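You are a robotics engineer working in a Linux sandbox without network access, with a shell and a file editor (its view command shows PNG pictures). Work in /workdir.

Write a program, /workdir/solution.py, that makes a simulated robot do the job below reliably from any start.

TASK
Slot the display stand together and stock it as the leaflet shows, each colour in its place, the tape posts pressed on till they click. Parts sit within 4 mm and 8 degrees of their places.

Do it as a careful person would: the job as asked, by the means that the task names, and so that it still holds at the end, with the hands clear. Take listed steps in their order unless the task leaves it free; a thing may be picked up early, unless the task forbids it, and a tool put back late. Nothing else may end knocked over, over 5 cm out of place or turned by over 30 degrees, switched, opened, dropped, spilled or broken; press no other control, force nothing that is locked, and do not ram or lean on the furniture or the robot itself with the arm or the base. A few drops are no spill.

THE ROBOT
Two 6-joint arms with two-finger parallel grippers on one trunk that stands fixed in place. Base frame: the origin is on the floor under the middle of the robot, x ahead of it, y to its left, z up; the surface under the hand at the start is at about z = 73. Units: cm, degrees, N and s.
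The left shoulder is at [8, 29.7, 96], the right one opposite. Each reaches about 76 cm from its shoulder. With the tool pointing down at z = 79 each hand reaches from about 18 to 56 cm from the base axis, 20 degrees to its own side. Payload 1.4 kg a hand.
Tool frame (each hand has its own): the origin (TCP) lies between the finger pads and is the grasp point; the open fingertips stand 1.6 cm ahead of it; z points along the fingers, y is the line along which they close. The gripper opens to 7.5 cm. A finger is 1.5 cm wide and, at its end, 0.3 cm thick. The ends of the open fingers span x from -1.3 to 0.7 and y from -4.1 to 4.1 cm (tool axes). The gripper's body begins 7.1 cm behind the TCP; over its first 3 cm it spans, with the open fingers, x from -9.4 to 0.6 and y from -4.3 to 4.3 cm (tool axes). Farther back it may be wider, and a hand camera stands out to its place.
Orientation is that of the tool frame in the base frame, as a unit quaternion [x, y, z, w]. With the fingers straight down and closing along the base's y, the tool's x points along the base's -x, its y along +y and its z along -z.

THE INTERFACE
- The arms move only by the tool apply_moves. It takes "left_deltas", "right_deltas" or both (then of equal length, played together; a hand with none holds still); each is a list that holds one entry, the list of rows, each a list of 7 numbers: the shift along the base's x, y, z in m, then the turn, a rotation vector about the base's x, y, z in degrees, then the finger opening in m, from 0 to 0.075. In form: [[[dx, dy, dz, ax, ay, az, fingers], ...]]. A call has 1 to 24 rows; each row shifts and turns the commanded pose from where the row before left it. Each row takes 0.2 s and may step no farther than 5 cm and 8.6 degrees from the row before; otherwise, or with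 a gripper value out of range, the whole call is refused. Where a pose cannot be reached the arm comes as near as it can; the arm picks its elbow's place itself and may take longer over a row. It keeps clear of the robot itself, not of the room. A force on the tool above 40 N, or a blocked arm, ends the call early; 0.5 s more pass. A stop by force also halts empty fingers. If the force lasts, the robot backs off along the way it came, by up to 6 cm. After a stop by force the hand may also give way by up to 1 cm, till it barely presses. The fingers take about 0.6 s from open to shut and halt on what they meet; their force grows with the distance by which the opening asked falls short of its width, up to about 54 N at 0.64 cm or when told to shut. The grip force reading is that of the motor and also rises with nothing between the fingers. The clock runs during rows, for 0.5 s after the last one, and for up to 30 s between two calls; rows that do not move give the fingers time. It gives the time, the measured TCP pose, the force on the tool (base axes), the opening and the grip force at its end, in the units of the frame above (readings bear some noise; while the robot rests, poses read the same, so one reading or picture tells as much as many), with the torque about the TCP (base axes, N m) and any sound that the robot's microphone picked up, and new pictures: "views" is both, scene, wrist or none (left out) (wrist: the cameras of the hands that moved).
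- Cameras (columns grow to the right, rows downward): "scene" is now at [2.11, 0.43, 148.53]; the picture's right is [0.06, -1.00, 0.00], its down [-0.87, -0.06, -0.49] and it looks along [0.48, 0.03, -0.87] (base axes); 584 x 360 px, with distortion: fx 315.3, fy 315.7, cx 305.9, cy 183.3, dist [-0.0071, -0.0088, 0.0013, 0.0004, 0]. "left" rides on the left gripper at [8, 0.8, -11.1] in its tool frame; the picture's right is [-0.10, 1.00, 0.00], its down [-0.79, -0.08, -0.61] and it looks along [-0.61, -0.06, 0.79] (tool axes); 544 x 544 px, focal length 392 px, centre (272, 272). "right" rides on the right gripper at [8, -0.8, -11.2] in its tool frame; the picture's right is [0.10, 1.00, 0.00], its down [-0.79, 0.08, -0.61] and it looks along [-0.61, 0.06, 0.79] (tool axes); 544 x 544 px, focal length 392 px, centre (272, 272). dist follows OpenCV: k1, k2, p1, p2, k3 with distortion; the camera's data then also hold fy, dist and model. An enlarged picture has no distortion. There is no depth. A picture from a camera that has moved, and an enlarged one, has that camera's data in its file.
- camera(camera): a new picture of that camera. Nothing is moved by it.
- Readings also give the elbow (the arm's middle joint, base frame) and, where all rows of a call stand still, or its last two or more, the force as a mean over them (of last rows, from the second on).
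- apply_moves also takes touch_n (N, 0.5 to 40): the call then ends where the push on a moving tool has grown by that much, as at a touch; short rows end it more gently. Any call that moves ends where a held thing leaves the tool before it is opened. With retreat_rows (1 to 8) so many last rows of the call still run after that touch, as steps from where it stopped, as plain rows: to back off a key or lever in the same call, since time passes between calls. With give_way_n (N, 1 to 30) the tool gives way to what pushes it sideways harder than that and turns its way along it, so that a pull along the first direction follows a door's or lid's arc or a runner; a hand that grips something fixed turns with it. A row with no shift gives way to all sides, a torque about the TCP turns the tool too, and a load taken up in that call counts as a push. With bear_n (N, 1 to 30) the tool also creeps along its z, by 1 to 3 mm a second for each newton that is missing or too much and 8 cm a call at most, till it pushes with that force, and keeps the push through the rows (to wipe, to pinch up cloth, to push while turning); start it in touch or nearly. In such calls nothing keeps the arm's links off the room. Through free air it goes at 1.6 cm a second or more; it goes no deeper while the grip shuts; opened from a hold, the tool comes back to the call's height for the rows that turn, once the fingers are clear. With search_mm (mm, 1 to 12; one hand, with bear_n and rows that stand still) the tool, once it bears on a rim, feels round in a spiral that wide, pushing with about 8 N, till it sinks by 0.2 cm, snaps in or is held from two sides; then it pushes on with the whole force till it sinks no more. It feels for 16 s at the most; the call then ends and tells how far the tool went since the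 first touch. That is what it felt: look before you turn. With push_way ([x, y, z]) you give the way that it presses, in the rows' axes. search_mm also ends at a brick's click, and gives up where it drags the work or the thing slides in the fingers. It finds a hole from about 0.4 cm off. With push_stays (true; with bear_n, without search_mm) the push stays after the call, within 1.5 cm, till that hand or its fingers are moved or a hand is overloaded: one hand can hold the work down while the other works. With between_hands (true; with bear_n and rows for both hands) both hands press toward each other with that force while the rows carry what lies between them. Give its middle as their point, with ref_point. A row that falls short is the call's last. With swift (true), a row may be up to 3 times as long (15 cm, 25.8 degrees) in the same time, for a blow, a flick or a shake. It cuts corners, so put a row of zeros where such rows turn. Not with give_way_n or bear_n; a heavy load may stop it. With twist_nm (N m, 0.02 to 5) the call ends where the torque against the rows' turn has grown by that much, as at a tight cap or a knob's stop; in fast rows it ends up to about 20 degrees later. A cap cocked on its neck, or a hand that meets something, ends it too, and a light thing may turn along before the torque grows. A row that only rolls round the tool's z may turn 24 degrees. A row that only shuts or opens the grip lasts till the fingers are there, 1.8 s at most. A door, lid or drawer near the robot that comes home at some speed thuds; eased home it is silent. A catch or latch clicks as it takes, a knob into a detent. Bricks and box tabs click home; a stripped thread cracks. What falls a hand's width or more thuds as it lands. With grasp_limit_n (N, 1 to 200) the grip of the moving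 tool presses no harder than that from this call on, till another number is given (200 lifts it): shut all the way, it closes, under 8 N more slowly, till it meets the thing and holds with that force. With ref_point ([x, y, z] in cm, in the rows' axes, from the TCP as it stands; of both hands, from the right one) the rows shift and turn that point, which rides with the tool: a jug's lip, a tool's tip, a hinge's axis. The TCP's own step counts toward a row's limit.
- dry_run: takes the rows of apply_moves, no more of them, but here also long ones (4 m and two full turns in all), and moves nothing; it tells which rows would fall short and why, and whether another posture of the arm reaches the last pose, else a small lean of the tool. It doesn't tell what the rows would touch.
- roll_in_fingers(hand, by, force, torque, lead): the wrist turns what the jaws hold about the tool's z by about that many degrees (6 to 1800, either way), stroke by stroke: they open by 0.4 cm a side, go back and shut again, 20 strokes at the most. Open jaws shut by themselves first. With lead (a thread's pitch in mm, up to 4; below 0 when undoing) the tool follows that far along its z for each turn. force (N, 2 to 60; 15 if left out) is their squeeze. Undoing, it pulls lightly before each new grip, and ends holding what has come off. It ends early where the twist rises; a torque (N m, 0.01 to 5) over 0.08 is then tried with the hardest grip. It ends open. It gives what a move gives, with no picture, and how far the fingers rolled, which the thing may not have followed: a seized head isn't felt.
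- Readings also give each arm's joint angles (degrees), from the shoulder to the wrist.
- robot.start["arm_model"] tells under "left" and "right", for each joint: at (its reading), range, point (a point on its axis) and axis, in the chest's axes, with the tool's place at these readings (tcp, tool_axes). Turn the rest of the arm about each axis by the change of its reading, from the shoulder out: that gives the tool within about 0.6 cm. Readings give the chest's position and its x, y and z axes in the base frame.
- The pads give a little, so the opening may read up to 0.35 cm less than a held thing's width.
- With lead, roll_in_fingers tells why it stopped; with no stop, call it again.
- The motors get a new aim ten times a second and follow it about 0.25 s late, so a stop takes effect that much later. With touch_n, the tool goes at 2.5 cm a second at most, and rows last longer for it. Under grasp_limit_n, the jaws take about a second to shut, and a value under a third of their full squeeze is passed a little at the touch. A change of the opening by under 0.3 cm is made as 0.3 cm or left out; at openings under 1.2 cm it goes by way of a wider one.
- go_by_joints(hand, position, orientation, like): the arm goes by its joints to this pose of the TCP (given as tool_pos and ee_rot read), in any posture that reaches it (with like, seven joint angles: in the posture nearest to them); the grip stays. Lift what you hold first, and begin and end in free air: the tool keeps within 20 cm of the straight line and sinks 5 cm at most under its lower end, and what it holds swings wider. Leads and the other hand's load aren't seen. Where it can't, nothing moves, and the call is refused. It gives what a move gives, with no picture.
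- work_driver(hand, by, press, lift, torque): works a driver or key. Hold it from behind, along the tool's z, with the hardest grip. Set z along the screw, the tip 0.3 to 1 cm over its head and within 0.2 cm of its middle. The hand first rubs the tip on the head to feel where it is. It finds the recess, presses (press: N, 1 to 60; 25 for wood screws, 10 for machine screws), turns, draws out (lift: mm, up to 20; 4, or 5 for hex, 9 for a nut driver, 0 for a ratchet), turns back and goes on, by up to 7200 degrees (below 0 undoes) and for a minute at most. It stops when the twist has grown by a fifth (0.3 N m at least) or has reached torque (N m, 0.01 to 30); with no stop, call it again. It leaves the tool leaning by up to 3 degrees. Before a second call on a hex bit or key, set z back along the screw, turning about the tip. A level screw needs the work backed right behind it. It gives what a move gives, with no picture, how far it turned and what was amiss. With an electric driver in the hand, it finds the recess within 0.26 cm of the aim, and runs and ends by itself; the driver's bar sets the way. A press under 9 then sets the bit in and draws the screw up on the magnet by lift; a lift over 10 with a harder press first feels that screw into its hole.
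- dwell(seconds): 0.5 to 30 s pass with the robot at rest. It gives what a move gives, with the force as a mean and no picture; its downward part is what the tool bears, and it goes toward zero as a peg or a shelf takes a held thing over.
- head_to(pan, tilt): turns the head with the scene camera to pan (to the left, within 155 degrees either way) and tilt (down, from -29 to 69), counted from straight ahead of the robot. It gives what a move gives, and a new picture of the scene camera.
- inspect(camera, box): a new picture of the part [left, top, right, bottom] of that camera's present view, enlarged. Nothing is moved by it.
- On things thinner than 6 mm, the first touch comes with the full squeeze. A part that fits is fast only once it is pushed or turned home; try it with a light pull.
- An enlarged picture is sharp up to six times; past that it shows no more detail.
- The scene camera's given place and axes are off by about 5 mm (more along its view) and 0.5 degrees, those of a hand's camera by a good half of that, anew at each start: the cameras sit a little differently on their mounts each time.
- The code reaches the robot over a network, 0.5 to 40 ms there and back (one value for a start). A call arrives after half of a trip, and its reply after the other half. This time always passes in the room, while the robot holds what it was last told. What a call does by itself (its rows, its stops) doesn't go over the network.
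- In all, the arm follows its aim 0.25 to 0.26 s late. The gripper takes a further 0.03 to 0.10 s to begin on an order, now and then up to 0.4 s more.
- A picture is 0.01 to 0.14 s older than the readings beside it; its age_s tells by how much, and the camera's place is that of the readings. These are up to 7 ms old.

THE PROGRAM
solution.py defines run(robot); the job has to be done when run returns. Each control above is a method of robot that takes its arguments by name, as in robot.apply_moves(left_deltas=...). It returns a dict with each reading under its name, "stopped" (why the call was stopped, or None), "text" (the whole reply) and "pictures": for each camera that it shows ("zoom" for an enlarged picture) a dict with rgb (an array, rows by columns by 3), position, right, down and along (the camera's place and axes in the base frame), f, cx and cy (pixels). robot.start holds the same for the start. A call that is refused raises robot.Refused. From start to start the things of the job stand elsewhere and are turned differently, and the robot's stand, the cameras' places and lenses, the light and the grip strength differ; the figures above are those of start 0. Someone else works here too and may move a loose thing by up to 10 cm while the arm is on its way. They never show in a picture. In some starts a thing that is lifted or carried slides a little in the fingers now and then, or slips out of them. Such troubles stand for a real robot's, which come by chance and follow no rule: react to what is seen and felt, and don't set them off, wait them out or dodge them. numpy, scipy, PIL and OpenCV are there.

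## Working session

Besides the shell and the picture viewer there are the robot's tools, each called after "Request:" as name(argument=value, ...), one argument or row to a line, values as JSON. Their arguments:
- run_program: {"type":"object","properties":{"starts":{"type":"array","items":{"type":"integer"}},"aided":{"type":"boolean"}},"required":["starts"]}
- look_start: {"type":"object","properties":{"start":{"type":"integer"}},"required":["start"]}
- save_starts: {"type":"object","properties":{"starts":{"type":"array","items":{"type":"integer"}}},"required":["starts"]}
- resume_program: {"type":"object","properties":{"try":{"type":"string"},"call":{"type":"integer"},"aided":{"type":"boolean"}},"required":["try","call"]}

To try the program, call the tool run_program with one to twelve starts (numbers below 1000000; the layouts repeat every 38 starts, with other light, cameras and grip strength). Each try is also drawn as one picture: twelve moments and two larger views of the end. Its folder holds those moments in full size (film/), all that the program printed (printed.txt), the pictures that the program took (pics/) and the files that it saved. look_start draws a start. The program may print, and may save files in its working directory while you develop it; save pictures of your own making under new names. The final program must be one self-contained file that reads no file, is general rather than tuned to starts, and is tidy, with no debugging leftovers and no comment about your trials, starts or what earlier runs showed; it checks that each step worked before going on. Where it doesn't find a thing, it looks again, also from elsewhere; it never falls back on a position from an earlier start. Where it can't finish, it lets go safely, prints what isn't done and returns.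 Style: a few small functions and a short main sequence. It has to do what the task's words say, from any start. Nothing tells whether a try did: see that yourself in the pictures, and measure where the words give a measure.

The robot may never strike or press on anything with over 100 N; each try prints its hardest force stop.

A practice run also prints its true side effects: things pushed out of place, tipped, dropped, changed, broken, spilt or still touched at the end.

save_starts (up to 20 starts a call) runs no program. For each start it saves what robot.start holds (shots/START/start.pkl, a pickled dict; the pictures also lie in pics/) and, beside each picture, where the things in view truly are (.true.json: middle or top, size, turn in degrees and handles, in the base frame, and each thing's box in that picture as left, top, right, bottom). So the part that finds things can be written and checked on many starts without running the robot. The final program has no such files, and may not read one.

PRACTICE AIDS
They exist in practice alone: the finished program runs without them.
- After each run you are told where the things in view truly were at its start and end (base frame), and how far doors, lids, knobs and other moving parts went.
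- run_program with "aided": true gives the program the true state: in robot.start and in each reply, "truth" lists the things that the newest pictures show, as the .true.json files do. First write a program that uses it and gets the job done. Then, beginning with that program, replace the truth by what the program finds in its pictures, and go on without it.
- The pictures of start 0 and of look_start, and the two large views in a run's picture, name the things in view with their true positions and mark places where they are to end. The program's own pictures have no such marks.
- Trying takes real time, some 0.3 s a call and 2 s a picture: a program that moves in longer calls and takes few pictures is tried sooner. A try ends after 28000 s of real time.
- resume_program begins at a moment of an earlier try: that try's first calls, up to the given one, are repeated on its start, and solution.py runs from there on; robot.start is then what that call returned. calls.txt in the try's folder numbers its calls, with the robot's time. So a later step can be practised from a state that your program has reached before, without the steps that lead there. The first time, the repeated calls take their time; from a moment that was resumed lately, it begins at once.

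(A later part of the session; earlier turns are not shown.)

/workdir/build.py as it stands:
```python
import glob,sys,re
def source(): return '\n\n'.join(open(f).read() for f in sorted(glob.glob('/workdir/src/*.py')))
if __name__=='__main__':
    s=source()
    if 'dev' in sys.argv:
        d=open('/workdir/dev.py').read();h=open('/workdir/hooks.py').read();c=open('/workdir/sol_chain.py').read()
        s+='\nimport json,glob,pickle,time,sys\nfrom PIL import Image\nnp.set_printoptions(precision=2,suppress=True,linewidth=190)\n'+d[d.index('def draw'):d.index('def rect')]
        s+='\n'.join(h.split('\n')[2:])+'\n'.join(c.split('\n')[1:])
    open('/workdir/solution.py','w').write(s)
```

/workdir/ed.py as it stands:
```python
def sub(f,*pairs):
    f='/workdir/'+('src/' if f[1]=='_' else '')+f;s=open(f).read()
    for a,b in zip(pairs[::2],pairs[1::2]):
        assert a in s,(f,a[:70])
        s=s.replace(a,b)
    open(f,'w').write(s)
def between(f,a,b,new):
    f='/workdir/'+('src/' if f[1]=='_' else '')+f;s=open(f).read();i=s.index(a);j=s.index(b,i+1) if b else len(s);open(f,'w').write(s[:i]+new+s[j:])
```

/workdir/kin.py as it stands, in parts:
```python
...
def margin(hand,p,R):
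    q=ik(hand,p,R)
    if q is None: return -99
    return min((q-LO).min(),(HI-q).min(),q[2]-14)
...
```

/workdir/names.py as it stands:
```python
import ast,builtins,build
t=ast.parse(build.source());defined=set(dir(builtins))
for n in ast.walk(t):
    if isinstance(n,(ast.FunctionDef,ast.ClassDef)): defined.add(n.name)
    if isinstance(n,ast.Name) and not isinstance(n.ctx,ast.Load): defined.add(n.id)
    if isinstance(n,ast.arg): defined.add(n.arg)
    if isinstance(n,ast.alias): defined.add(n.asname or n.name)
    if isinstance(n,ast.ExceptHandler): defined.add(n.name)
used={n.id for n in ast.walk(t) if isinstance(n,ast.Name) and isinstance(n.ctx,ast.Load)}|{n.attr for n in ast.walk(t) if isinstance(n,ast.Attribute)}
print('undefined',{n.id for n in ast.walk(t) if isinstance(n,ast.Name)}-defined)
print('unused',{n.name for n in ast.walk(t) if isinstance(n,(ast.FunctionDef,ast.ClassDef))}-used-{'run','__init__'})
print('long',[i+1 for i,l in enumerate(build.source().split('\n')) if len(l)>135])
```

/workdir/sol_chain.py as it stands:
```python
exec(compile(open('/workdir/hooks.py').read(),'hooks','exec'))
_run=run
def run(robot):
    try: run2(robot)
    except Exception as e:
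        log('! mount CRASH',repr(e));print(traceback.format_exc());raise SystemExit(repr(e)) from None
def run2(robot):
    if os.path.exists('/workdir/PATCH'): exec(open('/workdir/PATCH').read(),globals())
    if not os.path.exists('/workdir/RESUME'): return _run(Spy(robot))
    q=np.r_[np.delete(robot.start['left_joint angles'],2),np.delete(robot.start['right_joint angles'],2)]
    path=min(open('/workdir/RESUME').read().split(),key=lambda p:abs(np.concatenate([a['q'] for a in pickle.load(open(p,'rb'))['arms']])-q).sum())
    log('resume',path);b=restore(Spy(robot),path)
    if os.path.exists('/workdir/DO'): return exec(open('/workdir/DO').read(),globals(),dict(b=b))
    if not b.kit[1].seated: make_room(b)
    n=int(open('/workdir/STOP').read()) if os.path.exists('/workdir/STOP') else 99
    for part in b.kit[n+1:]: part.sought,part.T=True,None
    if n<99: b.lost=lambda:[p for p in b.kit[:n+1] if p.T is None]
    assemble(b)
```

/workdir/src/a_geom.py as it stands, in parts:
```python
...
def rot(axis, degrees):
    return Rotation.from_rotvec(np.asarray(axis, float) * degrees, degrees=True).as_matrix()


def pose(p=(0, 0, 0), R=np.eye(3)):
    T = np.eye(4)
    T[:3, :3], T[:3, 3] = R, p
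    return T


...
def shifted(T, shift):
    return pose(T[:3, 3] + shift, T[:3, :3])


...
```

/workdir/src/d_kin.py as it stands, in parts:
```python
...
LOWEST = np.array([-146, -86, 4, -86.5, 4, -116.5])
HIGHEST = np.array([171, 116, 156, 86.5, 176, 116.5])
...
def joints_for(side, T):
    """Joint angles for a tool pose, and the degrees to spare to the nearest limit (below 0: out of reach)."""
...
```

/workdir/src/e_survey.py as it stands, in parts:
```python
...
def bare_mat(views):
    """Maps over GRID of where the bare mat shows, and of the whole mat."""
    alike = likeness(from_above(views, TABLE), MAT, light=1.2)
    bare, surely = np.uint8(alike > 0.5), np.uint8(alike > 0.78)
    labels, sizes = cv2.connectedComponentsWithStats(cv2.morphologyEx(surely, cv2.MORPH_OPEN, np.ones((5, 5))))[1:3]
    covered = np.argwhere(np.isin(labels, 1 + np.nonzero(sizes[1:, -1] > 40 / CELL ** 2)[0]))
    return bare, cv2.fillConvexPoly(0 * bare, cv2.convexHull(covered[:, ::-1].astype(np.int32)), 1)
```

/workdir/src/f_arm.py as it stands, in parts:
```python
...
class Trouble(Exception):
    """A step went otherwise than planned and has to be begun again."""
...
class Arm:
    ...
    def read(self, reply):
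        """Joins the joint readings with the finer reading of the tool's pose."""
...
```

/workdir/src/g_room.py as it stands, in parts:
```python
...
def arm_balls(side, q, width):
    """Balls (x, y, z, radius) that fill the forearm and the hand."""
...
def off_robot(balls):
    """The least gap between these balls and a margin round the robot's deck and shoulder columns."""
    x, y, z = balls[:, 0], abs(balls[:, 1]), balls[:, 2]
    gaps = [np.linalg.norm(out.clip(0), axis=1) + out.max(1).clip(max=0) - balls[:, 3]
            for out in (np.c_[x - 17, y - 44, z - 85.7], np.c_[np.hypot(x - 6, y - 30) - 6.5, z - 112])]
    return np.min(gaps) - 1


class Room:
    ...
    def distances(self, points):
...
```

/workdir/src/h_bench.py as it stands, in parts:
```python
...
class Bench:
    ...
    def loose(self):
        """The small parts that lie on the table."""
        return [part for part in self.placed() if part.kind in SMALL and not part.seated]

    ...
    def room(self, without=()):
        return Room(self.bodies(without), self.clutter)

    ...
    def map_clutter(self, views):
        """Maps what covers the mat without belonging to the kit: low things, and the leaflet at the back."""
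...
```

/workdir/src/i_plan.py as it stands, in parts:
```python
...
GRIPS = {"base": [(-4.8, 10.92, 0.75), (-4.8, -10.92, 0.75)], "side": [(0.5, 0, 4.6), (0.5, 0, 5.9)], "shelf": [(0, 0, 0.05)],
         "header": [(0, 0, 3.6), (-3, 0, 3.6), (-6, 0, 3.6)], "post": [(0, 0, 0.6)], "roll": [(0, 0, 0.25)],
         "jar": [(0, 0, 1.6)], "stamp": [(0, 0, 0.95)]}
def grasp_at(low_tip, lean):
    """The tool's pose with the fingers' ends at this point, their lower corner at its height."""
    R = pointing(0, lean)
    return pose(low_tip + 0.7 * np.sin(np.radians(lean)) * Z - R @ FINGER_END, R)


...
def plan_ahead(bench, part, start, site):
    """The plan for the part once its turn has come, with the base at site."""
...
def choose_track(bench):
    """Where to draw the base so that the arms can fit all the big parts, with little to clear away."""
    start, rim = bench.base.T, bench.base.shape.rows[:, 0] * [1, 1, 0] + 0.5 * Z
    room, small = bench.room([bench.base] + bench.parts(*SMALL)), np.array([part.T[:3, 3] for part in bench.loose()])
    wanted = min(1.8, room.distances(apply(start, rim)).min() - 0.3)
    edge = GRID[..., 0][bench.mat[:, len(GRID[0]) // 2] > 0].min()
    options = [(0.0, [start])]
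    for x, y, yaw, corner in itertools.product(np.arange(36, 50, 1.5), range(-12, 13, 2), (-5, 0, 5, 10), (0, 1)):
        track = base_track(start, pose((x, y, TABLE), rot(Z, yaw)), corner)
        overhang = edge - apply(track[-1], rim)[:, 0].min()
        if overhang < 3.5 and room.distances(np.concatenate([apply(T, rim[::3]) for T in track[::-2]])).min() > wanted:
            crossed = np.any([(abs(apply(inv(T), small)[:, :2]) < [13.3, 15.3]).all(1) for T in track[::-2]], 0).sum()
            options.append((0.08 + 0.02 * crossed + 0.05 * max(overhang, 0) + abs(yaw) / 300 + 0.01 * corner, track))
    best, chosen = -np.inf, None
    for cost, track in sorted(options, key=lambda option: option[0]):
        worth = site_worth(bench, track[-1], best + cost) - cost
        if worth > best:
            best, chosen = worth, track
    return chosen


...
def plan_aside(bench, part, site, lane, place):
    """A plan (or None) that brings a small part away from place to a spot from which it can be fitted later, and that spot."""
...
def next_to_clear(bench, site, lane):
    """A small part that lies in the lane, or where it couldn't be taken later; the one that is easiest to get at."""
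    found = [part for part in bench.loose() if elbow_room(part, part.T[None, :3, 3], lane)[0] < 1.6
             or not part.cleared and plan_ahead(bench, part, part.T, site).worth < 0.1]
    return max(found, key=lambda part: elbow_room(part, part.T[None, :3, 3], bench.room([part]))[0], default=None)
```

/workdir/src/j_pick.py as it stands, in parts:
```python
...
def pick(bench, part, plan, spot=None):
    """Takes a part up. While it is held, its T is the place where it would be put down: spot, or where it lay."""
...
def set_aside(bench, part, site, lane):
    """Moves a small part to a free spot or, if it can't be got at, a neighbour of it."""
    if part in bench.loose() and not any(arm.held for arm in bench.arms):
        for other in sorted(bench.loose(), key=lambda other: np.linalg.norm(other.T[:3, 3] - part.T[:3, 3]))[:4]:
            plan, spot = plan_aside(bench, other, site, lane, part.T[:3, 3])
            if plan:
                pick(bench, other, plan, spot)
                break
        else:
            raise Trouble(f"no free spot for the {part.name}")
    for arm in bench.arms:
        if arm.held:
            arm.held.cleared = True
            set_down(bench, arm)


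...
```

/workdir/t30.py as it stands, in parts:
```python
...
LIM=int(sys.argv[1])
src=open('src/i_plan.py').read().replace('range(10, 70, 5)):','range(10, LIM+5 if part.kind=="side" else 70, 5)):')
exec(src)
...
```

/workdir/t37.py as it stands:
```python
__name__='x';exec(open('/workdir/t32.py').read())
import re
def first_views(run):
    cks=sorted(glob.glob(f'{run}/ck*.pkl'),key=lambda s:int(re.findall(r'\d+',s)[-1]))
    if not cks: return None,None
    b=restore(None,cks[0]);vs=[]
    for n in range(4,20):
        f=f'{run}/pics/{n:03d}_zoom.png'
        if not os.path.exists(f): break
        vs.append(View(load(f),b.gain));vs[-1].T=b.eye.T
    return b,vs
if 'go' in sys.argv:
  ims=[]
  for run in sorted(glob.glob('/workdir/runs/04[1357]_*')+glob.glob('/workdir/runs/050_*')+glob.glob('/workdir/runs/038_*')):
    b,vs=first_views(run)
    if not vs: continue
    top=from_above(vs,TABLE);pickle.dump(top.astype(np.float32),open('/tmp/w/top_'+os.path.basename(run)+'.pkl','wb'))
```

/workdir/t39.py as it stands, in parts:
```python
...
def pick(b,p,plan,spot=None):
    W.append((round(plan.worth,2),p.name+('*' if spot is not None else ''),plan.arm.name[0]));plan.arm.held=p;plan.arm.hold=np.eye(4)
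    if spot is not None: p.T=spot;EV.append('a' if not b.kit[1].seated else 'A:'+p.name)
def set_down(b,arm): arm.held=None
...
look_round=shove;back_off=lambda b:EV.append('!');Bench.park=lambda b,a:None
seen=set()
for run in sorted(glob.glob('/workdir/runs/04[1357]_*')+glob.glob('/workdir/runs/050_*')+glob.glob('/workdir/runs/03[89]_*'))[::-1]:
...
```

```bash
cd /workdir; cat > /tmp/e.py <<'EOF'
from ed import *
sub('i_plan.py','''        if worth > best:
            best, chosen = worth, track
''','''        if worth > best and (len(track) == 1 or plan_ahead(bench, bench.base, start, track[-1]).worth > 0.03):
            best, chosen = worth, track
''')
between('j_pick.py','        for other in sorted(bench.loose()','            if plan:','''        apart = {other: np.linalg.norm(other.T[:3, 3] - part.T[:3, 3]) for other in bench.loose()}
        for other in sorted((other for other in apart if apart[other] < 10), key=apart.get):
            plan, spot = plan_aside(bench, other, site, lane, part.T[:3, 3])
''')
EOF
python3 /tmp/e.py; python3 t39.py 2 0.15 3 21 19 | cut -c1-250; python3 names.py; python3 build.py dev; ls RESUME STOP DO PATCH KEEP 2>&1 | grep -v cannot; cp -r src bak/src_051; cat st.py
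```

```text
21 ok 21s aa D[42.  4.] ~right post ~red jar ! ! ! [(-0.11, 'right post', 'r'), (0.13, 'green jar', 'l'), (0.27, 'teal roll', 'r')]
19 ok 145s aaaaaaaaaaaaaaaaaaa ~purple roll a D[42. -2.] aaaaaaaaaa ~white shelf aaaaaaaaaa ~blue jar A:pink roll A:pink roll A:pink roll ~middle post ~orange stamp ~red jar A:orange stamp ! ! ~black stamp [(-0.02, 'purple roll', 'r'), (-0.02, 'white
3 ok 24s aaaa ~teal stamp a D[37.5  8. ] ~red jar ~left post [(0.31, 'pink roll', 'l'), (0.39, 'purple roll', 'l'), (0.4, 'teal roll', 'l')]
undefined set()
unused set()
long []
import sys,re,glob
# per-run digest: for each mount the calls, dips(aims/2), bear_downs; troubles
for d in sorted(glob.glob(f'/workdir/runs/{sys.argv[1]}_start*')):
    L=open(d+'/log.txt').read().split('\n');out=[];cur=None;na=0
    for l in L:
        m=re.match(r'\[(\d+) (\d+)s\] (.*)',l)
        if not m: continue
        c,t,x=int(m[1]),m[2],m[3]
        if x.startswith('> mount'):
            n=''.join(w[:2] for w in x.split()[2:]);cur=[n,c,0,0];out.append(cur)
        elif x.startswith('> set_aside'): na+=1
        elif x.startswith('> draw_base'): out.append(f'aside{na} draw@{c}')
        elif x.startswith('< aim') and cur: cur[2]+=.5
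        elif x.startswith('< bear') and cur: cur[3]+=1
        elif x.startswith(('STOP','! mount','! set','! draw','! look','! rescue','> search','> press','! press')) or 'thud' in x: out.append(f'\n   {c} '+re.sub(r'Trouble |; the commanded.*|apply_moves ','',x)[:110]+'\n  ')
        elif x.startswith('look') and ('OFF' in x or 'found' in x or 'LOST' in x or 'UNSEA' in x or re.search(r'\[ ?-?[1-9]',x)): out.append(f'\n   {c} '+re.sub(r'\s+',' ',x)[:200]+'\n  ')
    print(d.split('_')[-1],f'{c} calls {t}s:',' '.join(o if isinstance(o,str) else (f'{o[0]}@{o[1]}:{o[2]:.0f}/{o[3]}' if o[2]>1 or o[3]>3 else o[0][:4]) for o in out).replace('\n   \n','\n'))
```

```bash
cd /workdir; sed -i "s|    if spot is not None: p.T=spot;|    if 'V' in pat and spot is not None: print(p.name,p.T[:2,3],'->',spot[:2,3],plan.arm.name,round(plan.worth,2));MV.append((p.T[:3,3],spot[:3,3]));Image.fromarray(topmap(b,os.path.basename(run),SITE[0],MV)).save('/workdir/o.png') if len(MV)==9 else 0\n    if spot is not None: p.T=spot;|; s|^seen=set()|seen=set();MV=[];SITE=[None]\n_sa=set_aside\ndef set_aside(b,p,site,lane):\n    SITE[0]=site\n    if 'V' in pat: print('want',p.name,elbow_room(p,p.T[None,:3,3],lane))\n    _sa(b,p,site,lane)|" t39.py; python3 t39.py 2 0 19 V | cut -c1-250 | head -50
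```

```text
want middle post [12.35]
pink roll [ 28.55 -34.2 ] -> [ 28.5 -41. ] right 0.34
want middle post [12.35]
pink roll [ 28.5 -41. ] -> [ 28.5 -41. ] right 0.4
want middle post [12.35]
pink roll [ 28.5 -41. ] -> [ 28.5 -41. ] right 0.4
want middle post [12.35]
pink roll [ 28.5 -41. ] -> [ 28.5 -41. ] right 0.4
want middle post [12.35]
pink roll [ 28.5 -41. ] -> [ 28.5 -41. ] right 0.4
want middle post [12.35]
pink roll [ 28.5 -41. ] -> [ 28.5 -41. ] right 0.4
want middle post [12.35]
pink roll [ 28.5 -41. ] -> [ 28.5 -41. ] right 0.4
want middle post [12.35]
pink roll [ 28.5 -41. ] -> [ 28.5 -41. ] right 0.4
want middle post [12.35]
pink roll [ 28.5 -41. ] -> [ 28.5 -41. ] right 0.4
want middle post [12.35]
pink roll [ 28.5 -41. ] -> [ 28.5 -41. ] right 0.4
want middle post [12.35]
pink roll [ 28.5 -41. ] -> [ 28.5 -41. ] right 0.4
want middle post [12.35]
pink roll [ 28.5 -41. ] -> [ 28.5 -41. ] right 0.4
want middle post [12.35]
pink roll [ 28.5 -41. ] -> [ 28.5 -41. ] right 0.4
want middle post [12.35]
pink roll [ 28.5 -41. ] -> [ 28.5 -41. ] right 0.4
want middle post [12.35]
pink roll [ 28.5 -41. ] -> [ 28.5 -41. ] right 0.4
want middle post [12.35]
pink roll [ 28.5 -41. ] -> [ 28.5 -41. ] right 0.4
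want middle post [12.35]
pink roll [ 28.5 -41. ] -> [ 28.5 -41. ] right 0.4
want middle post [12.35]
pink roll [ 28.5 -41. ] -> [ 28.5 -41. ] right 0.4
want middle post [12.35]
pink roll [ 28.5 -41. ] -> [ 28.5 -41. ] right 0.4
want middle post [12.35]
pink roll [ 28.5 -41. ] -> [ 28.5 -41. ] right 0.4
want middle post [12.35]
pink roll [ 28.5 -41. ] -> [ 28.5 -41. ] right 0.4
want middle post [12.35]
pink roll [ 28.5 -41. ] -> [ 28.5 -41. ] right 0.4
want middle post [12.35]
pink roll [ 28.5 -41. ] -> [ 28.5 -41. ] right 0.4
want middle post [12.35]
pink roll [ 28.5 -41. ] -> [ 28.5 -41. ] right 0.4
want middle post [12.35]
pink roll [ 28.5 -41. ] -> [ 28.5 -41. ] right 0.4
```

View /workdir/o.png

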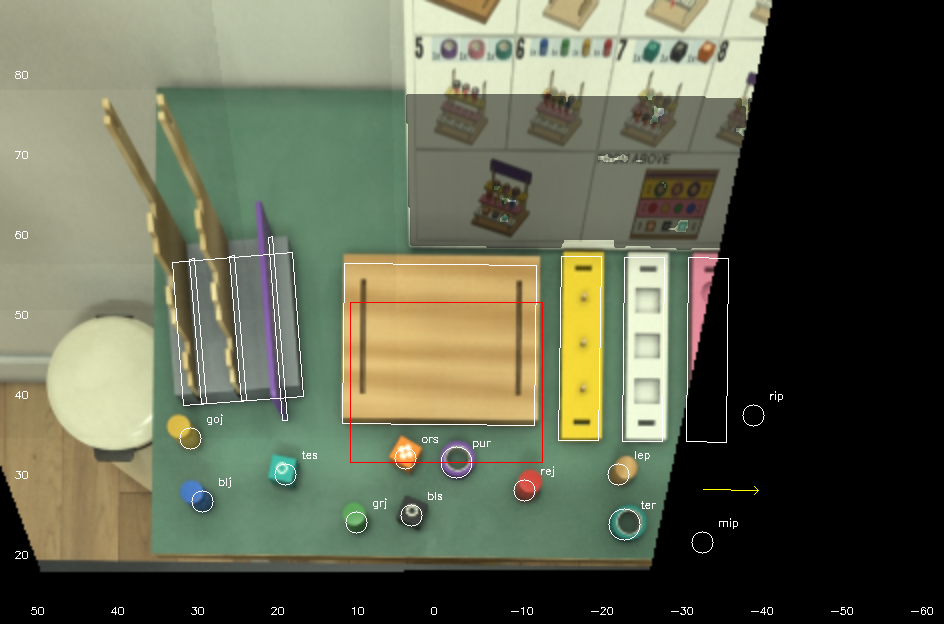

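```bash
cd /workdir; cat > t40.py <<'EOF'
__name__='x';exec(open('/workdir/t37.py').read())
b,vs=first_views('/workdir/runs/050_start57');b.mat=bare_mat(vs)[1];b.map_clutter(vs)
p=b.kit[7];print(p.T[:3,3]);r=b.room([p])
out=[]
for arm in b.arms:
  for lean in range(0,70,5):
    for az in range(0,360,15):
        T=p.T@pose(R=rot(Z,az))@grasp_at(GRIPS['post'][0],lean);q,sp=joints_for(arm.side,T);sp=min(sp,joints_for(arm.side,shifted(T,3.5*Z))[1])
        bl=arm_balls(arm.side,q,4.3)
        if sp>0: out.append((round(off_robot(bl[:-6])+1,1),round(sp),arm.name,lean,az,round((r.distances(bl[:,:3])-bl[:,3]).min(),1),np.argmin(np.minimum(q-LOWEST,HIGHEST-q))+1))
for o in sorted(out)[::-1][:14]: print(*o)
EOF
python3 t40.py; grep -n "middle post" runs/050_start57/log.txt | head; grep -n "< pick" runs/050_start57/log.txt | head -12
```

```text
[ 21.93 -34.03  73.  ]
2.5 16 left 65 240 -0.3 2
2.1 9 left 60 240 -0.3 2
1.3 34 left 65 255 1.5 2
1.0 29 left 60 255 1.5 2
0.8 22 left 55 255 1.6 2
0.5 13 left 50 255 1.7 2
0.5 1 right 0 285 1.6 3
0.2 42 left 65 270 2.1 2
0.2 38 left 60 270 2.1 2
0.2 32 left 55 270 2.1 2
0.2 24 left 50 270 2.1 2
0.2 12 left 45 270 2.1 2
-0.4 1 right 30 255 1.8 3
-0.6 0 right 30 75 2.0 3
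239:[429 537s] > mount middle post
240:[429 538s] > pick middle post
334:[597 711s] < gauge 2 #94 m0.92 [[-0.22, 0.18, 4.58]] rot [ 0.6 -0.  -0.2] slid [-0.1  0.  -0.4] middle post[ 0.  -0.   0.2]
337:[602 716s] < gauge 2 #95 m0.93 [[-0.35, 0.15, 3.1]] rot [-0.3  0.5  0.1] slid [-0.1  0.  -0.5] middle post[0.  0.  0.3]
340:[616 731s] < gauge 2 #96 m0.92 [[-0.05, -0.05, 2.27]] rot [-0.5  1.   0.1] slid [-0.1  0.  -0.6] middle post[0.  0.  0.2]
343:[619 734s] < gauge 2 #97 m0.92 [[-0.07, -0.01, 0.92]] rot [-0.5  1.3  0.1] slid [-0.1  0.1 -0.7] middle post[ 0.  -0.   0.3]
346:[622 737s] < gauge 2 #98 m0.90 [[-0.07, -0.02, 0.02]] rot [-0.7  1.2  0. ] slid [-0.1  0.1 -0.5] middle post[ 0.  -0.   0.4]
35:[48 115s] < pick right worth 0.80 lean 40 width 2.88
49:[75 149s] < pick right worth 0.44 lean 40 width 4.1
71:[122 213s] < pick left worth 0.99 lean 40 width 0.54
100:[172 271s] < pick left worth 1.12 lean 20 width 0.53
132:[233 328s] < pick right worth 1.14 lean 10 width 4.91
161:[284 377s] < pick right worth 1.10 lean 15 width 4.93
190:[336 434s] < pick right worth 0.79 lean 25 width 4.9
219:[387 492s] < pick left worth 0.62 lean 35 width 2.66
246:[443 548s] < pick left worth 0.19 lean 50 width 2.62
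273:[487 592s] < pick right worth 0.61 lean 35 width 2.59
300:[547 652s] < pick left worth 0.37 lean 35 width 4.0
329:[590 701s] < pick right worth 0.27 lean 20 width 3.97
```

```bash
cd /workdir; cat > /tmp/e.py <<'EOF'
from ed import *
sub('g_room.py','''"""The least gap between these balls and a margin round the robot's deck and shoulder columns."""''','''"""The least gap between these balls and the robot's deck and shoulder columns, less a margin."""''',
'    return np.min(gaps) - 1\n','    return np.min(gaps) - np.clip(0.7 * np.min(gaps), 0, 1.5)\n')
between('j_pick.py','        for other in sorted((other for','    for arm in bench.arms:\n        if arm.held:\n            arm.held.cleared','''        for other in sorted((other for other in apart if apart[other] < 7), key=apart.get):
            plan, spot = plan_aside(bench, other, site, lane, part.T[:3, 3])
            if plan:
                pick(bench, other, plan, spot)
                break
        else:
            if part.cleared:
                raise Trouble(f"no free spot for the {part.name}")
            part.cleared = True
''')
sub('i_plan.py','lane)[0] < 1.6\n','lane)[0] < (0.6 if part.cleared else 1.6)\n')
EOF
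python3 /tmp/e.py; export OMP_NUM_THREADS=1; (python3 t39.py 5 0.3 3 21 19 8 27 20 29 > o1.txt &) ; python3 t39.py 6 0.3 3 21 19 8 27 20 29| cut -c1-350; sleep 10; cut -c1-350 o1.txt
```

```text
27 ok 15s a D[43.5 10. ] ~blue jar ~gold jar ~teal stamp ~black stamp [(0.17, 'middle post', 'r'), (0.32, 'pink roll', 'l'), (0.33, 'left post*', 'l')]
21 ok 19s aa D[42.  4.] ~green jar ~left post ~red jar ~black stamp ~teal stamp [(0.21, 'teal stamp', 'l'), (0.27, 'teal roll', 'r'), (0.29, 'black stamp', 'l')]
19 ok 18s a ~right post a D[42. -2.] ~red jar ~orange stamp ~orange stamp ~red jar ~orange stamp [(0.12, 'middle post', 'l'), (0.29, 'purple roll', 'r'), (0.31, 'pink roll', 'r')]
8 ok 23s aaaa ~pink roll a D[37.5 12. ] ~black stamp ~red jar ~red jar ~teal stamp [(0.26, 'teal stamp*', 'r'), (0.32, 'black stamp*', 'l'), (0.36, 'pink roll', 'l')]
3 ok 24s aa ~yellow shelf a ~yellow shelf aa D[36.  8.] ~blue jar ~blue jar ~blue jar ~orange stamp ~purple roll ~blue jar ~teal stamp [(0.31, 'pink roll', 'l'), (0.37, 'base', ''), (0.39, 'purple roll', 'l')]
20 ok 24s aaa ~orange stamp aaa D[46.5  0. ] ~pink shelf ~pink shelf ~teal roll ~purple roll ~black stamp ~teal stamp [(0.31, 'purple roll', 'l'), (0.34, 'pink roll', 'r'), (0.35, 'teal roll', 'l')]
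29 ok 25s aaaaaaaa D[48.  4.] ~blue jar ~purple roll ~teal stamp [(0.07, 'yellow shelf', 'r'), (0.23, 'purple roll', 'l'), (0.25, 'header', 'l')]
27 ok 20s a D[43.5 10. ] ~teal stamp ~pink shelf A:teal stamp A:left post ~teal stamp ~orange stamp ~black stamp ~black stamp A:black stamp [(0.1, 'pink shelf', 'r'), (0.11, 'teal stamp*', 'l'), (0.17, 'middle post', 'r')]
21 ok 22s aa ~orange stamp a D[42.  4.] ~orange stamp ~teal roll ~gold jar A:orange stamp ~teal stamp ~teal stamp [(0.13, 'green jar', 'l'), (0.15, 'orange stamp*', 'r'), (0.26, 'orange stamp', 'r')]
19 ok 18s a ~teal roll a ~pink roll D[42. -2.] ~pink roll ~black stamp ~orange stamp [(0.12, 'middle post', 'l'), (0.29, 'purple roll', 'r'), (0.32, 'pink roll', 'l')]
8 ok 22s aaaaa D[37.5 12. ] ~green jar ~black stamp ~purple roll ~teal stamp ~blue jar ~teal stamp ~black stamp [(0.26, 'teal stamp*', 'r'), (0.32, 'black stamp*', 'l'), (0.38, 'orange stamp', 'l')]
3 ok 25s a ~right post aaa ~teal stamp a D[36.  8.] ~black stamp ~black stamp ~orange stamp ~black stamp A:orange stamp [(0.31, 'pink roll', 'l'), (0.37, 'base', ''), (0.38, 'purple roll', 'l')]
20 ok 25s aaaaaa D[46.5  0. ] ~right post ~middle post ~orange stamp ~orange stamp ~teal stamp ~orange stamp [(0.31, 'purple roll', 'l'), (0.32, 'teal roll', 'r'), (0.34, 'pink roll', 'r')]
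```

```bash
cd /workdir; python3 names.py; python3 build.py dev; ls RESUME STOP DO PATCH KEEP 2>/dev/null; rm -rf bak/src_051; cp -r src bak/src_051
```

```text
undefined set()
unused set()
long []
```

Request:
run_program(
  starts=[114,42,43,44,45,48,84,90,60,67],
)

```text
start 114: the program ran to its end; ended at 1771 s after 1001 calls; force stops 0; side effects: none; picture: runs/051_start114/film.png
truly, at the start (base frame, cm): stand base middle [51.5, 4.5, 73.9], turned -90.0 degrees; stepped side middle [54.2, 33.3, 83.5], turned -78.0 degrees; stepped side middle [55.2, 28.4, 83.5], turned -78.0 degrees; header sign middle [55.7, 23.4, 76.4], turned 12.0 degrees; stand shelf middle [49.2, -18.9, 73.5], turned 0.0 degrees; stand shelf middle [51.2, -29.0, 73.5], turned 0.0 degrees; stand shelf middle [50.0, -11.7, 74.0], turned 0.0 degrees; washi tape roll middle [29.3, -19.4, 73.7], turned 96.0 degrees; flower stamp middle [36.9, 17.1, 74.2], turned -78.0 degrees; washi tape roll middle [36.2, 1.3, 73.7], turned -30.0 degrees; flower stamp middle [31.9, 36.0, 74.2], turned -134.0 degrees; washi tape roll middle [29.3, -0.8, 73.7], turned 86.0 degrees; flower stamp middle [29.6, 14.6, 74.2], turned 106.0 degrees; glitter jar middle [30.1, 23.4, 74.9], turned 114.0 degrees; glitter jar middle [33.1, 29.2, 74.9], turned -94.0 degrees; glitter jar middle [31.1, 7.6, 74.9], turned 176.0 degrees
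truly, at the end (base frame, cm): stand base middle [43.5, 4.9, 73.9], turned -89.0 degrees; stepped side middle [44.0, 14.4, 83.5], turned -89.0 degrees; stepped side middle [44.2, -4.6, 83.5], turned -89.0 degrees; header sign middle [52.0, 5.0, 92.5], turned -89.0 degrees; stand shelf middle [37.5, 4.9, 78.0], turned 91.0 degrees; stand shelf middle [42.9, 4.9, 81.5], turned 91.0 degrees; stand shelf middle [48.1, 5.0, 85.5], turned 91.0 degrees; washi tape roll middle [48.1, 10.6, 86.2], turned 171.0 degrees; flower stamp middle [37.5, 10.5, 79.1], turned 0.0 degrees; washi tape roll middle [48.2, 5.0, 86.2], turned 120.0 degrees; flower stamp middle [37.5, 4.9, 79.1], turned -88.0 degrees; washi tape roll middle [48.2, -0.6, 86.2], turned 132.0 degrees; flower stamp middle [37.6, -0.7, 79.1], turned 1.0 degrees; glitter jar middle [42.9, 11.5, 83.3], turned 85.0 degrees; glitter jar middle [42.8, 7.1, 83.3], turned -4.0 degrees; glitter jar middle [42.9, 2.8, 83.3], turned -165.0 degrees
The stand is assembled and stocked.

start 42: the program ran to its end; ended at 1926 s after 1088 calls; force stops 0; side effects: none; picture: runs/051_start42/film.png
truly, at the start (base frame, cm): stand base middle [51.5, 9.5, 73.9], turned -90.0 degrees; stepped side middle [51.8, 38.5, 83.5], turned -90.0 degrees; stepped side middle [51.8, 33.5, 83.5], turned -90.0 degrees; header sign middle [51.2, 28.5, 76.4], turned 0.0 degrees; stand shelf middle [51.2, -16.0, 73.5], turned 0.0 degrees; stand shelf middle [51.2, -24.0, 73.5], turned 0.0 degrees; stand shelf middle [50.2, -8.0, 74.0], turned 7.0 degrees; washi tape roll middle [30.6, -14.5, 73.7], turned 4.0 degrees; flower stamp middle [29.2, 12.3, 74.2], turned -76.0 degrees; washi tape roll middle [29.5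, -27.3, 73.7], turned -79.0 degrees; flower stamp middle [34.6, 29.8, 74.2], turned 52.0 degrees; washi tape roll middle [35.1, 10.5, 73.7], turned 5.0 degrees; flower stamp middle [37.8, 38.4, 74.2], turned -114.0 degrees; glitter jar middle [37.3, 17.5, 74.9], turned 153.0 degrees; glitter jar middle [31.4, 40.4, 74.9], turned -53.0 degrees; glitter jar middle [31.3, 4.8, 74.9], turned -104.0 degrees
truly, at the end (base frame, cm): stand base middle [45.5, 10.8, 73.9], turned -84.0 degrees; stepped side middle [45.1, 20.3, 83.5], turned -84.0 degrees; stepped side middle [47.1, 1.4, 83.5], turned -84.0 degrees; header sign middle [54.0, 11.7, 92.5], turned -84.0 degrees; stand shelf middle [39.6, 10.3, 78.0], turned 96.0 degrees; stand shelf middle [44.9, 10.7, 81.5], turned 96.0 degrees; stand shelf middle [50.1, 11.3, 85.5], turned -84.0 degrees; washi tape roll middle [49.6, 16.9, 86.2], turned 70.0 degrees; flower stamp middle [39.1, 15.8, 79.1], turned 6.0 degrees; washi tape roll middle [50.2, 11.3, 86.2], turned 2.0 degrees; flower stamp middle [39.6, 10.3, 79.1], turned 7.0 degrees; washi tape roll middle [50.8, 5.8, 86.2], turned 100.0 degrees; flower stamp middle [40.2, 4.7, 79.1], turned -174.0 degrees; glitter jar middle [44.3, 17.3, 83.3], turned 174.0 degrees; glitter jar middle [44.7, 13.0, 83.3], turned -152.0 degrees; glitter jar middle [45.1, 8.5, 83.3], turned -174.0 degrees
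The stand is assembled and stocked.

start 43: the program ran to its end; ended at 574 s after 294 calls; force stops 0; side effects: none; picture: runs/051_start43/film.png
truly, at the start (base frame, cm): stand base middle [61.5, -10.5, 73.9], turned -90.0 degrees; stepped side middle [62.1, 20.8, 83.5], turned -91.0 degrees; stepped side middle [62.0, 15.8, 83.5], turned -91.0 degrees; header sign middle [61.4, 10.8, 76.4], turned -1.0 degrees; stand shelf middle [61.2, -36.0, 73.5], turned 0.0 degrees; stand shelf middle [60.0, -45.9, 73.5], turned 2.0 degrees; stand shelf middle [60.7, -29.0, 74.0], turned -2.0 degrees; washi tape roll middle [43.8, -26.9, 73.7], turned -97.0 degrees; flower stamp middle [46.3, -19.1, 74.2], turned -161.0 degrees; washi tape roll middle [46.3, -11.4, 73.7], turned 13.0 degrees; flower stamp middle [47.1, -0.6, 74.2], turned -86.0 degrees; washi tape roll middle [38.6, -18.9, 73.7], turned 122.0 degrees; flower stamp middle [49.2, 5.1, 74.2], turned -90.0 degrees; glitter jar middle [39.7, 5.1, 74.9], turned -90.0 degrees; glitter jar middle [38.7, 15.9, 74.9], turned -24.0 degrees; glitter jar middle [40.5, -7.1, 74.9], turned 5.0 degrees
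truly, at the end (base frame, cm): stand base middle [61.5, -10.5, 73.9], turned -90.0 degrees; stepped side middle [62.1, 20.8, 83.5], turned -91.0 degrees; stepped side middle [62.0, 15.8, 83.5], turned -91.0 degrees; header sign middle [61.4, 10.8, 76.4], turned -1.0 degrees; stand shelf middle [61.2, -36.0, 73.5], turned 0.0 degrees; stand shelf middle [60.0, -45.9, 73.5], turned 2.0 degrees; stand shelf middle [60.7, -29.0, 74.0], turned -2.0 degrees; washi tape roll middle [38.3, -33.4, 73.7], turned -123.0 degrees; flower stamp middle [41.5, -46.3, 74.2], turned -175.0 degrees; washi tape roll middle [38.3, -25.8, 73.7], turned -87.0 degrees; flower stamp middle [40.3, 11.0, 74.2], turned -175.0 degrees; washi tape roll middle [38.5, -40.5, 73.7], turned -128.0 degrees; flower stamp middle [46.0, 9.5, 74.2], turned -84.0 degrees; glitter jar middle [39.8, 22.7, 74.9], turned -131.0 degrees; glitter jar middle [38.7, 15.9, 74.9], turned -24.0 degrees; glitter jar middle [40.5, -7.1, 74.9], turned 5.0 degrees
Stopped: no free spot for the green jar
Not done: right side, left side, white shelf, pink shelf, yellow shelf, left post, middle post, right post, teal roll, pink roll, purple roll, red jar, gold jar, green jar, blue jar, orange stamp, black stamp, teal stamp, header

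start 44: the program ran to its end; ended at 1985 s after 1114 calls; force stops 0; side effects: none; picture: runs/051_start44/film.png
truly, at the start (base frame, cm): stand base middle [56.5, 9.5, 73.9], turned -90.0 degrees; stepped side middle [56.5, 37.9, 83.5], turned -87.0 degrees; stepped side middle [56.8, 32.9, 83.5], turned -87.0 degrees; header sign middle [56.5, 27.9, 76.4], turned 3.0 degrees; stand shelf middle [56.2, -16.0, 73.5], turned 0.0 degrees; stand shelf middle [53.2, -23.1, 73.5], turned 2.0 degrees; stand shelf middle [56.2, -8.0, 74.0], turned 0.0 degrees; washi tape roll middle [33.9, -13.1, 73.7], turned -92.0 degrees; flower stamp middle [41.7, 15.5, 74.2], turned -30.0 degrees; washi tape roll middle [36.0, 3.6, 73.7], turned 172.0 degrees; flower stamp middle [37.2, 38.0, 74.2], turned -41.0 degrees; washi tape roll middle [34.3, -3.1, 73.7], turned -25.0 degrees; flower stamp middle [35.4, 20.0, 74.2], turned -177.0 degrees; glitter jar middle [42.2, 6.8, 74.9], turned -136.0 degrees; glitter jar middle [37.4, 31.4, 74.9], turned 160.0 degrees; glitter jar middle [34.9, 10.9, 74.9], turned -149.0 degrees
truly, at the end (base frame, cm): stand base middle [42.3, 9.7, 73.9], turned -88.0 degrees; stepped side middle [42.7, 19.2, 83.5], turned -88.0 degrees; stepped side middle [43.2, 0.2, 83.5], turned -88.0 degrees; header sign middle [50.9, 9.9, 92.5], turned -88.0 degrees; stand shelf middle [36.4, 9.5, 78.0], turned 92.0 degrees; stand shelf middle [41.7, 9.7, 81.5], turned 92.0 degrees; stand shelf middle [47.0, 9.8, 85.5], turned 92.0 degrees; washi tape roll middle [46.8, 15.4, 86.2], turned -30.0 degrees; flower stamp middle [36.3, 15.1, 79.1], turned 2.0 degrees; washi tape roll middle [46.9, 9.8, 86.2], turned -127.0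 degrees; flower stamp middle [36.4, 9.5, 79.1], turned 3.0 degrees; washi tape roll middle [47.2, 4.3, 86.2], turned 6.0 degrees; flower stamp middle [36.6, 4.0, 79.1], turned -88.0 degrees; glitter jar middle [41.6, 16.3, 83.3], turned -14.0 degrees; glitter jar middle [41.6, 11.9, 83.3], turned -123.0 degrees; glitter jar middle [41.8, 7.5, 83.3], turned 126.0 degrees
The stand is assembled and stocked.

start 45: the program ran to its end; ended at 2028 s after 1142 calls; force stops 0; side effects: none; picture: runs/051_start45/film.png
truly, at the start (base frame, cm): stand base middle [61.5, -5.5, 73.9], turned -90.0 degrees; stepped side middle [61.6, 23.4, 83.5], turned -92.0 degrees; stepped side middle [61.5, 18.4, 83.5], turned -92.0 degrees; header sign middle [60.8, 13.4, 76.4], turned -2.0 degrees; stand shelf middle [60.1, -30.9, 73.5], turned 2.0 degrees; stand shelf middle [61.2, -39.0, 73.5], turned 0.0 degrees; stand shelf middle [60.8, -22.3, 74.0], turned 4.0 degrees; washi tape roll middle [38.8, -12.5, 73.7], turned -113.0 degrees; flower stamp middle [40.6, -6.0, 74.2], turned -87.0 degrees; washi tape roll middle [42.8, -36.9, 73.7], turned -58.0 degrees; flower stamp middle [45.3, 23.0, 74.2], turned 1.0 degrees; washi tape roll middle [41.1, -44.8, 73.7], turned 1.0 degrees; flower stamp middle [45.8, 10.0, 74.2], turned -92.0 degrees; glitter jar middle [40.3, -26.4, 74.9], turned 146.0 degrees; glitter jar middle [39.4, 22.6, 74.9], turned 60.0 degrees; glitter jar middle [39.7, 9.0, 74.9], turned 85.0 degrees
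truly, at the end (base frame, cm): stand base middle [47.0, -3.8, 73.9], turned -85.0 degrees; stepped side middle [46.9, 5.7, 83.5], turned -85.0 degrees; stepped side middle [48.4, -13.3, 83.5], turned -85.0 degrees; header sign middle [55.5, -3.2, 92.5], turned -85.0 degrees; stand shelf middle [41.1, -4.3, 78.0], turned 95.0 degrees; stand shelf middle [46.4, -3.9, 81.5], turned 95.0 degrees; stand shelf middle [51.7, -3.5, 85.5], turned 95.0 degrees; washi tape roll middle [51.2, 2.0, 86.2], turned 177.0 degrees; flower stamp middle [40.7, 1.3, 79.1], turned -85.0 degrees; washi tape roll middle [51.7, -3.5, 86.2], turned 35.0 degrees; flower stamp middle [41.1, -4.3, 79.1], turned 6.0 degrees; washi tape roll middle [52.1, -9.1, 86.2], turned 96.0 degrees; flower stamp middle [41.6, -9.9, 79.1], turned 5.0 degrees; glitter jar middle [45.9, 2.7, 83.3], turned 90.0 degrees; glitter jar middle [46.3, -1.7, 83.3], turned 50.0 degrees; glitter jar middle [46.7, -6.0, 83.3], turned -165.0 degrees
The stand is assembled and stocked.

start 48: the program ran to its end; ended at 1920 s after 1095 calls; force stops 0; side effects: none; picture: runs/051_start48/film.png
truly, at the start (base frame, cm): stand base middle [61.1, 3.6, 73.9], turned -88.0 degrees; stepped side middle [67.2, 34.6, 83.5], turned -95.0 degrees; stepped side middle [66.8, 29.6, 83.5], turned -95.0 degrees; header sign middle [65.8, 24.7, 76.4], turned -5.0 degrees; stand shelf middle [61.0, -20.7, 73.5], turned 2.0 degrees; stand shelf middle [58.0, -30.1, 73.5], turned -11.0 degrees; stand shelf middle [61.2, -13.0, 74.0], turned 0.0 degrees; washi tape roll middle [43.3, -16.6, 73.7], turned 89.0 degrees; flower stamp middle [42.8, 11.9, 74.2], turned -103.0 degrees; washi tape roll middle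 [41.5, -32.5, 73.7], turned 88.0 degrees; flower stamp middle [49.6, 22.1, 74.2], turned -34.0 degrees; washi tape roll middle [41.2, -1.3, 73.7], turned -89.0 degrees; flower stamp middle [42.0, 18.5, 74.2], turned 0.0 degrees; glitter jar middle [42.3, -9.5, 74.9], turned 70.0 degrees; glitter jar middle [46.9, 34.4, 74.9], turned 17.0 degrees; glitter jar middle [44.5, 24.8, 74.9], turned 93.0 degrees
truly, at the end (base frame, cm): stand base middle [45.4, 4.6, 73.9], turned -84.0 degrees; stepped side middle [45.1, 14.1, 83.5], turned -84.0 degrees; stepped side middle [47.0, -4.8, 83.5], turned -84.0 degrees; header sign middle [53.9, 5.5, 92.5], turned -84.0 degrees; stand shelf middle [39.5, 4.0, 78.0], turned 96.0 degrees; stand shelf middle [44.8, 4.6, 81.5], turned 96.0 degrees; stand shelf middle [50.1, 5.1, 85.5], turned 96.0 degrees; washi tape roll middle [49.5, 10.7, 86.2], turned -128.0 degrees; flower stamp middle [39.0, 9.6, 79.1], turned -174.0 degrees; washi tape roll middle [50.1, 5.1, 86.2], turned -161.0 degrees; flower stamp middle [39.6, 4.0, 79.1], turned 6.0 degrees; washi tape roll middle [50.8, -0.4, 86.2], turned -39.0 degrees; flower stamp middle [40.1, -1.5, 79.1], turned 6.0 degrees; glitter jar middle [44.2, 11.1, 83.3], turned 16.0 degrees; glitter jar middle [44.6, 6.8, 83.3], turned 114.0 degrees; glitter jar middle [45.0, 2.4, 83.3], turned 39.0 degrees
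The stand is assembled and stocked.

start 84: the program ran to its end; ended at 1849 s after 1054 calls; force stops 0; side effects: none; picture: runs/051_start84/film.png
truly, at the start (base frame, cm): stand base middle [46.3, 10.9, 73.9], turned -89.0 degrees; stepped side middle [54.6, 38.2, 83.5], turned -89.0 degrees; stepped side middle [54.6, 33.2, 83.5], turned -89.0 degrees; header sign middle [54.2, 28.2, 76.4], turned 1.0 degrees; stand shelf middle [44.8, -17.6, 73.5], turned -5.0 degrees; stand shelf middle [43.9, -27.3, 73.5], turned -8.0 degrees; stand shelf middle [45.2, -5.9, 74.0], turned 3.0 degrees; washi tape roll middle [28.5, -14.9, 73.7], turned -100.0 degrees; flower stamp middle [28.7, 36.7, 74.2], turned -94.0 degrees; washi tape roll middle [26.3, -22.8, 73.7], turned 8.0 degrees; flower stamp middle [25.9, 19.8, 74.2], turned 10.0 degrees; washi tape roll middle [28.4, -6.6, 73.7], turned -13.0 degrees; flower stamp middle [22.3, 14.5, 74.2], turned -16.0 degrees; glitter jar middle [36.8, 31.8, 74.9], turned 83.0 degrees; glitter jar middle [27.6, 4.5, 74.9], turned 10.0 degrees; glitter jar middle [31.0, 31.2, 74.9], turned 157.0 degrees
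truly, at the end (base frame, cm): stand base middle [41.9, 10.3, 73.9], turned -90.0 degrees; stepped side middle [42.5, 19.8, 83.5], turned -90.0 degrees; stepped side middle [42.5, 0.8, 83.5], turned -90.0 degrees; header sign middle [50.4, 10.3, 92.5], turned -90.0 degrees; stand shelf middle [35.9, 10.3, 78.0], turned 90.0 degrees; stand shelf middle [41.3, 10.3, 81.5], turned 90.0 degrees; stand shelf middle [46.5, 10.3, 85.5], turned -90.0 degrees; washi tape roll middle [46.5, 15.9, 86.2], turned -116.0 degrees; flower stamp middle [35.9, 15.9, 79.1], turned 179.0 degrees; washi tape roll middle [46.6, 10.3, 86.2], turned 67.0 degrees; flower stamp middle [36.0, 10.2, 79.1], turned -90.0 degrees; washi tape roll middle [46.6, 4.7, 86.2], turned 61.0 degrees; flower stamp middle [35.9, 4.7, 79.1], turned 179.0 degrees; glitter jar middle [41.3, 16.9, 83.3], turned 157.0 degrees; glitter jar middle [41.4, 12.5, 83.3], turned -80.0 degrees; glitter jar middle [41.3, 8.1, 83.3], turned 95.0 degrees
The stand is assembled and stocked.

start 90: the program ran to its end; ended at 625 s after 451 calls; force stops 0; side effects: none; picture: runs/051_start90/film.png
truly, at the start (base frame, cm): stand base middle [59.7, -3.7, 73.9], turned -84.0 degrees; stepped side middle [68.9, 25.4, 83.5], turned -91.0 degrees; stepped side middle [68.8, 20.4, 83.5], turned -91.0 degrees; header sign middle [68.1, 15.4, 76.4], turned -1.0 degrees; stand shelf middle [61.0, -32.1, 73.5], turned 1.0 degrees; stand shelf middle [57.9, -42.8, 73.5], turned 6.0 degrees; stand shelf middle [59.8, -23.4, 74.0], turned 3.0 degrees; washi tape roll middle [43.3, -27.1, 73.7], turned -63.0 degrees; flower stamp middle [51.3, 13.2, 74.2], turned -102.0 degrees; washi tape roll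 middle [41.2, -42.4, 73.7], turned 17.0 degrees; flower stamp middle [54.7, 21.4, 74.2], turned -103.0 degrees; washi tape roll middle [38.0, -12.6, 73.7], turned 105.0 degrees; flower stamp middle [48.3, 21.4, 74.2], turned 165.0 degrees; glitter jar middle [40.6, 26.3, 74.9], turned -70.0 degrees; glitter jar middle [38.6, -3.8, 74.9], turned -30.0 degrees; glitter jar middle [37.1, 19.8, 74.9], turned 67.0 degrees
truly, at the end (base frame, cm): stand base middle [46.4, -5.0, 73.9], turned -86.0 degrees; stepped side middle [46.3, 4.5, 83.5], turned -86.0 degrees; stepped side middle [75.6, 8.7, 76.9], turned 88.0 degrees; header sign middle [68.7, 15.3, 76.4], turned -2.0 degrees; stand shelf middle [61.0, -32.1, 73.5], turned 1.0 degrees; stand shelf middle [57.9, -42.8, 73.5], turned 6.0 degrees; stand shelf middle [59.8, -23.4, 74.0], turned 3.0 degrees; washi tape roll middle [44.0, -30.6, 73.7], turned -144.0 degrees; flower stamp middle [51.3, 13.2, 74.2], turned -102.0 degrees; washi tape roll middle [41.2, -42.4, 73.7], turned 17.0 degrees; flower stamp middle [50.5, 26.6, 74.2], turned -86.0 degrees; washi tape roll middle [40.3, 14.8, 73.7], turned 65.0 degrees; flower stamp middle [46.5, 16.8, 74.2], turned -175.0 degrees; glitter jar middle [40.6, 26.3, 74.9], turned -70.0 degrees; glitter jar middle [45.6, 27.7, 74.9], turned 21.0 degrees; glitter jar middle [37.1, 19.8, 74.9], turned 67.0 degrees
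Stopped: there is nothing to take the white shelf
Not done: right side, white shelf, pink shelf, yellow shelf, left post, middle post, right post, teal roll, pink roll, purple roll, red jar, gold jar, green jar, blue jar, orange stamp, black stamp, teal stamp, header

start 60: the program ran to its end; ended at 1750 s after 1017 calls; force stops 0; side effects: none; picture: runs/051_start60/film.png
truly, at the start (base frame, cm): stand base middle [46.5, 4.5, 73.9], turned -90.0 degrees; stepped side middle [55.7, 32.4, 83.5], turned -96.0 degrees; stepped side middle [55.2, 27.4, 83.5], turned -96.0 degrees; header sign middle [54.2, 22.5, 76.4], turned -6.0 degrees; stand shelf middle [46.2, -21.0, 73.5], turned 0.0 degrees; stand shelf middle [46.0, -28.7, 73.5], turned -4.0 degrees; stand shelf middle [44.9, -13.0, 74.0], turned 2.0 degrees; washi tape roll middle [29.4, -18.5, 73.7], turned 8.0 degrees; flower stamp middle [28.7, 5.8, 74.2], turned -146.0 degrees; washi tape roll middle [25.7, -33.5, 73.7], turned -145.0 degrees; flower stamp middle [25.9, 32.2, 74.2], turned 21.0 degrees; washi tape roll middle [23.4, -8.3, 73.7], turned 138.0 degrees; flower stamp middle [27.9, 24.8, 74.2], turned 130.0 degrees; glitter jar middle [32.3, 18.3, 74.9], turned -28.0 degrees; glitter jar middle [35.2, 23.4, 74.9], turned 103.0 degrees; glitter jar middle [30.5, -1.7, 74.9], turned -176.0 degrees
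truly, at the end (base frame, cm): stand base middle [43.8, 4.5, 73.9], turned -86.0 degrees; stepped side middle [43.7, 14.0, 83.5], turned -86.0 degrees; stepped side middle [45.0, -4.9, 83.5], turned -86.0 degrees; header sign middle [52.3, 5.1, 92.5], turned -86.0 degrees; stand shelf middle [37.8, 4.1, 78.0], turned 94.0 degrees; stand shelf middle [43.1, 4.4, 81.5], turned 94.0 degrees; stand shelf middle [48.4, 4.8, 85.5], turned -86.0 degrees; washi tape roll middle [48.1, 10.4, 86.2], turned 74.0 degrees; flower stamp middle [37.4, 9.7, 79.1], turned -86.0 degrees; washi tape roll middle [48.5, 4.9, 86.2], turned -144.0 degrees; flower stamp middle [37.8, 4.1, 79.1], turned -84.0 degrees; washi tape roll middle [48.9, -0.7, 86.2], turned 169.0 degrees; flower stamp middle [38.2, -1.5, 79.1], turned -176.0 degrees; glitter jar middle [42.7, 11.1, 83.3], turned 82.0 degrees; glitter jar middle [43.0, 6.6, 83.3], turned 79.0 degrees; glitter jar middle [43.4, 2.2, 83.3], turned 113.0 degrees
The stand is assembled and stocked.

start 67: the program ran to its end; ended at 2020 s after 1135 calls; force stops 0; side effects: none; picture: runs/051_start67/film.png
truly, at the start (base frame, cm): stand base middle [66.5, 4.5, 73.9], turned -90.0 degrees; stepped side middle [72.6, 33.5, 83.5], turned -84.0 degrees; stepped side middle [73.1, 28.5, 83.5], turned -84.0 degrees; header sign middle [73.0, 23.5, 76.4], turned 6.0 degrees; stand shelf middle [65.2, -21.2, 73.5], turned 3.0 degrees; stand shelf middle [66.2, -29.0, 73.5], turned 0.0 degrees; stand shelf middle [66.2, -13.0, 74.0], turned 0.0 degrees; washi tape roll middle [43.1, -23.3, 73.7], turned -155.0 degrees; flower stamp middle [48.7, 13.8, 74.2], turned 16.0 degrees; washi tape roll middle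 [43.3, -31.6, 73.7], turned 135.0 degrees; flower stamp middle [58.0, 29.8, 74.2], turned -157.0 degrees; washi tape roll middle [41.8, 11.3, 73.7], turned -40.0 degrees; flower stamp middle [46.2, 33.8, 74.2], turned -54.0 degrees; glitter jar middle [49.0, 21.0, 74.9], turned 132.0 degrees; glitter jar middle [49.7, 27.4, 74.9], turned 164.0 degrees; glitter jar middle [45.3, -10.6, 74.9], turned 144.0 degrees
truly, at the end (base frame, cm): stand base middle [48.8, 3.6, 73.9], turned -84.0 degrees; stepped side middle [48.4, 13.1, 83.5], turned -84.0 degrees; stepped side middle [50.4, -5.7, 83.5], turned -84.0 degrees; header sign middle [57.2, 4.6, 92.5], turned -84.0 degrees; stand shelf middle [42.8, 3.0, 78.0], turned 96.0 degrees; stand shelf middle [48.2, 3.6, 81.5], turned 96.0 degrees; stand shelf middle [53.4, 4.1, 85.5], turned 96.0 degrees; washi tape roll middle [52.8, 9.7, 86.2], turned -90.0 degrees; flower stamp middle [42.3, 8.6, 79.1], turned 6.0 degrees; washi tape roll middle [53.4, 4.1, 86.2], turned -129.0 degrees; flower stamp middle [42.9, 3.0, 79.1], turned -173.0 degrees; washi tape roll middle [53.9, -1.5, 86.2], turned 10.0 degrees; flower stamp middle [43.4, -2.5, 79.1], turned 6.0 degrees; glitter jar middle [47.5, 10.2, 83.3], turned 79.0 degrees; glitter jar middle [48.0, 5.8, 83.3], turned -130.0 degrees; glitter jar middle [48.5, 1.4, 83.3], turned -168.0 degrees
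The stand is assembled and stocked.
```

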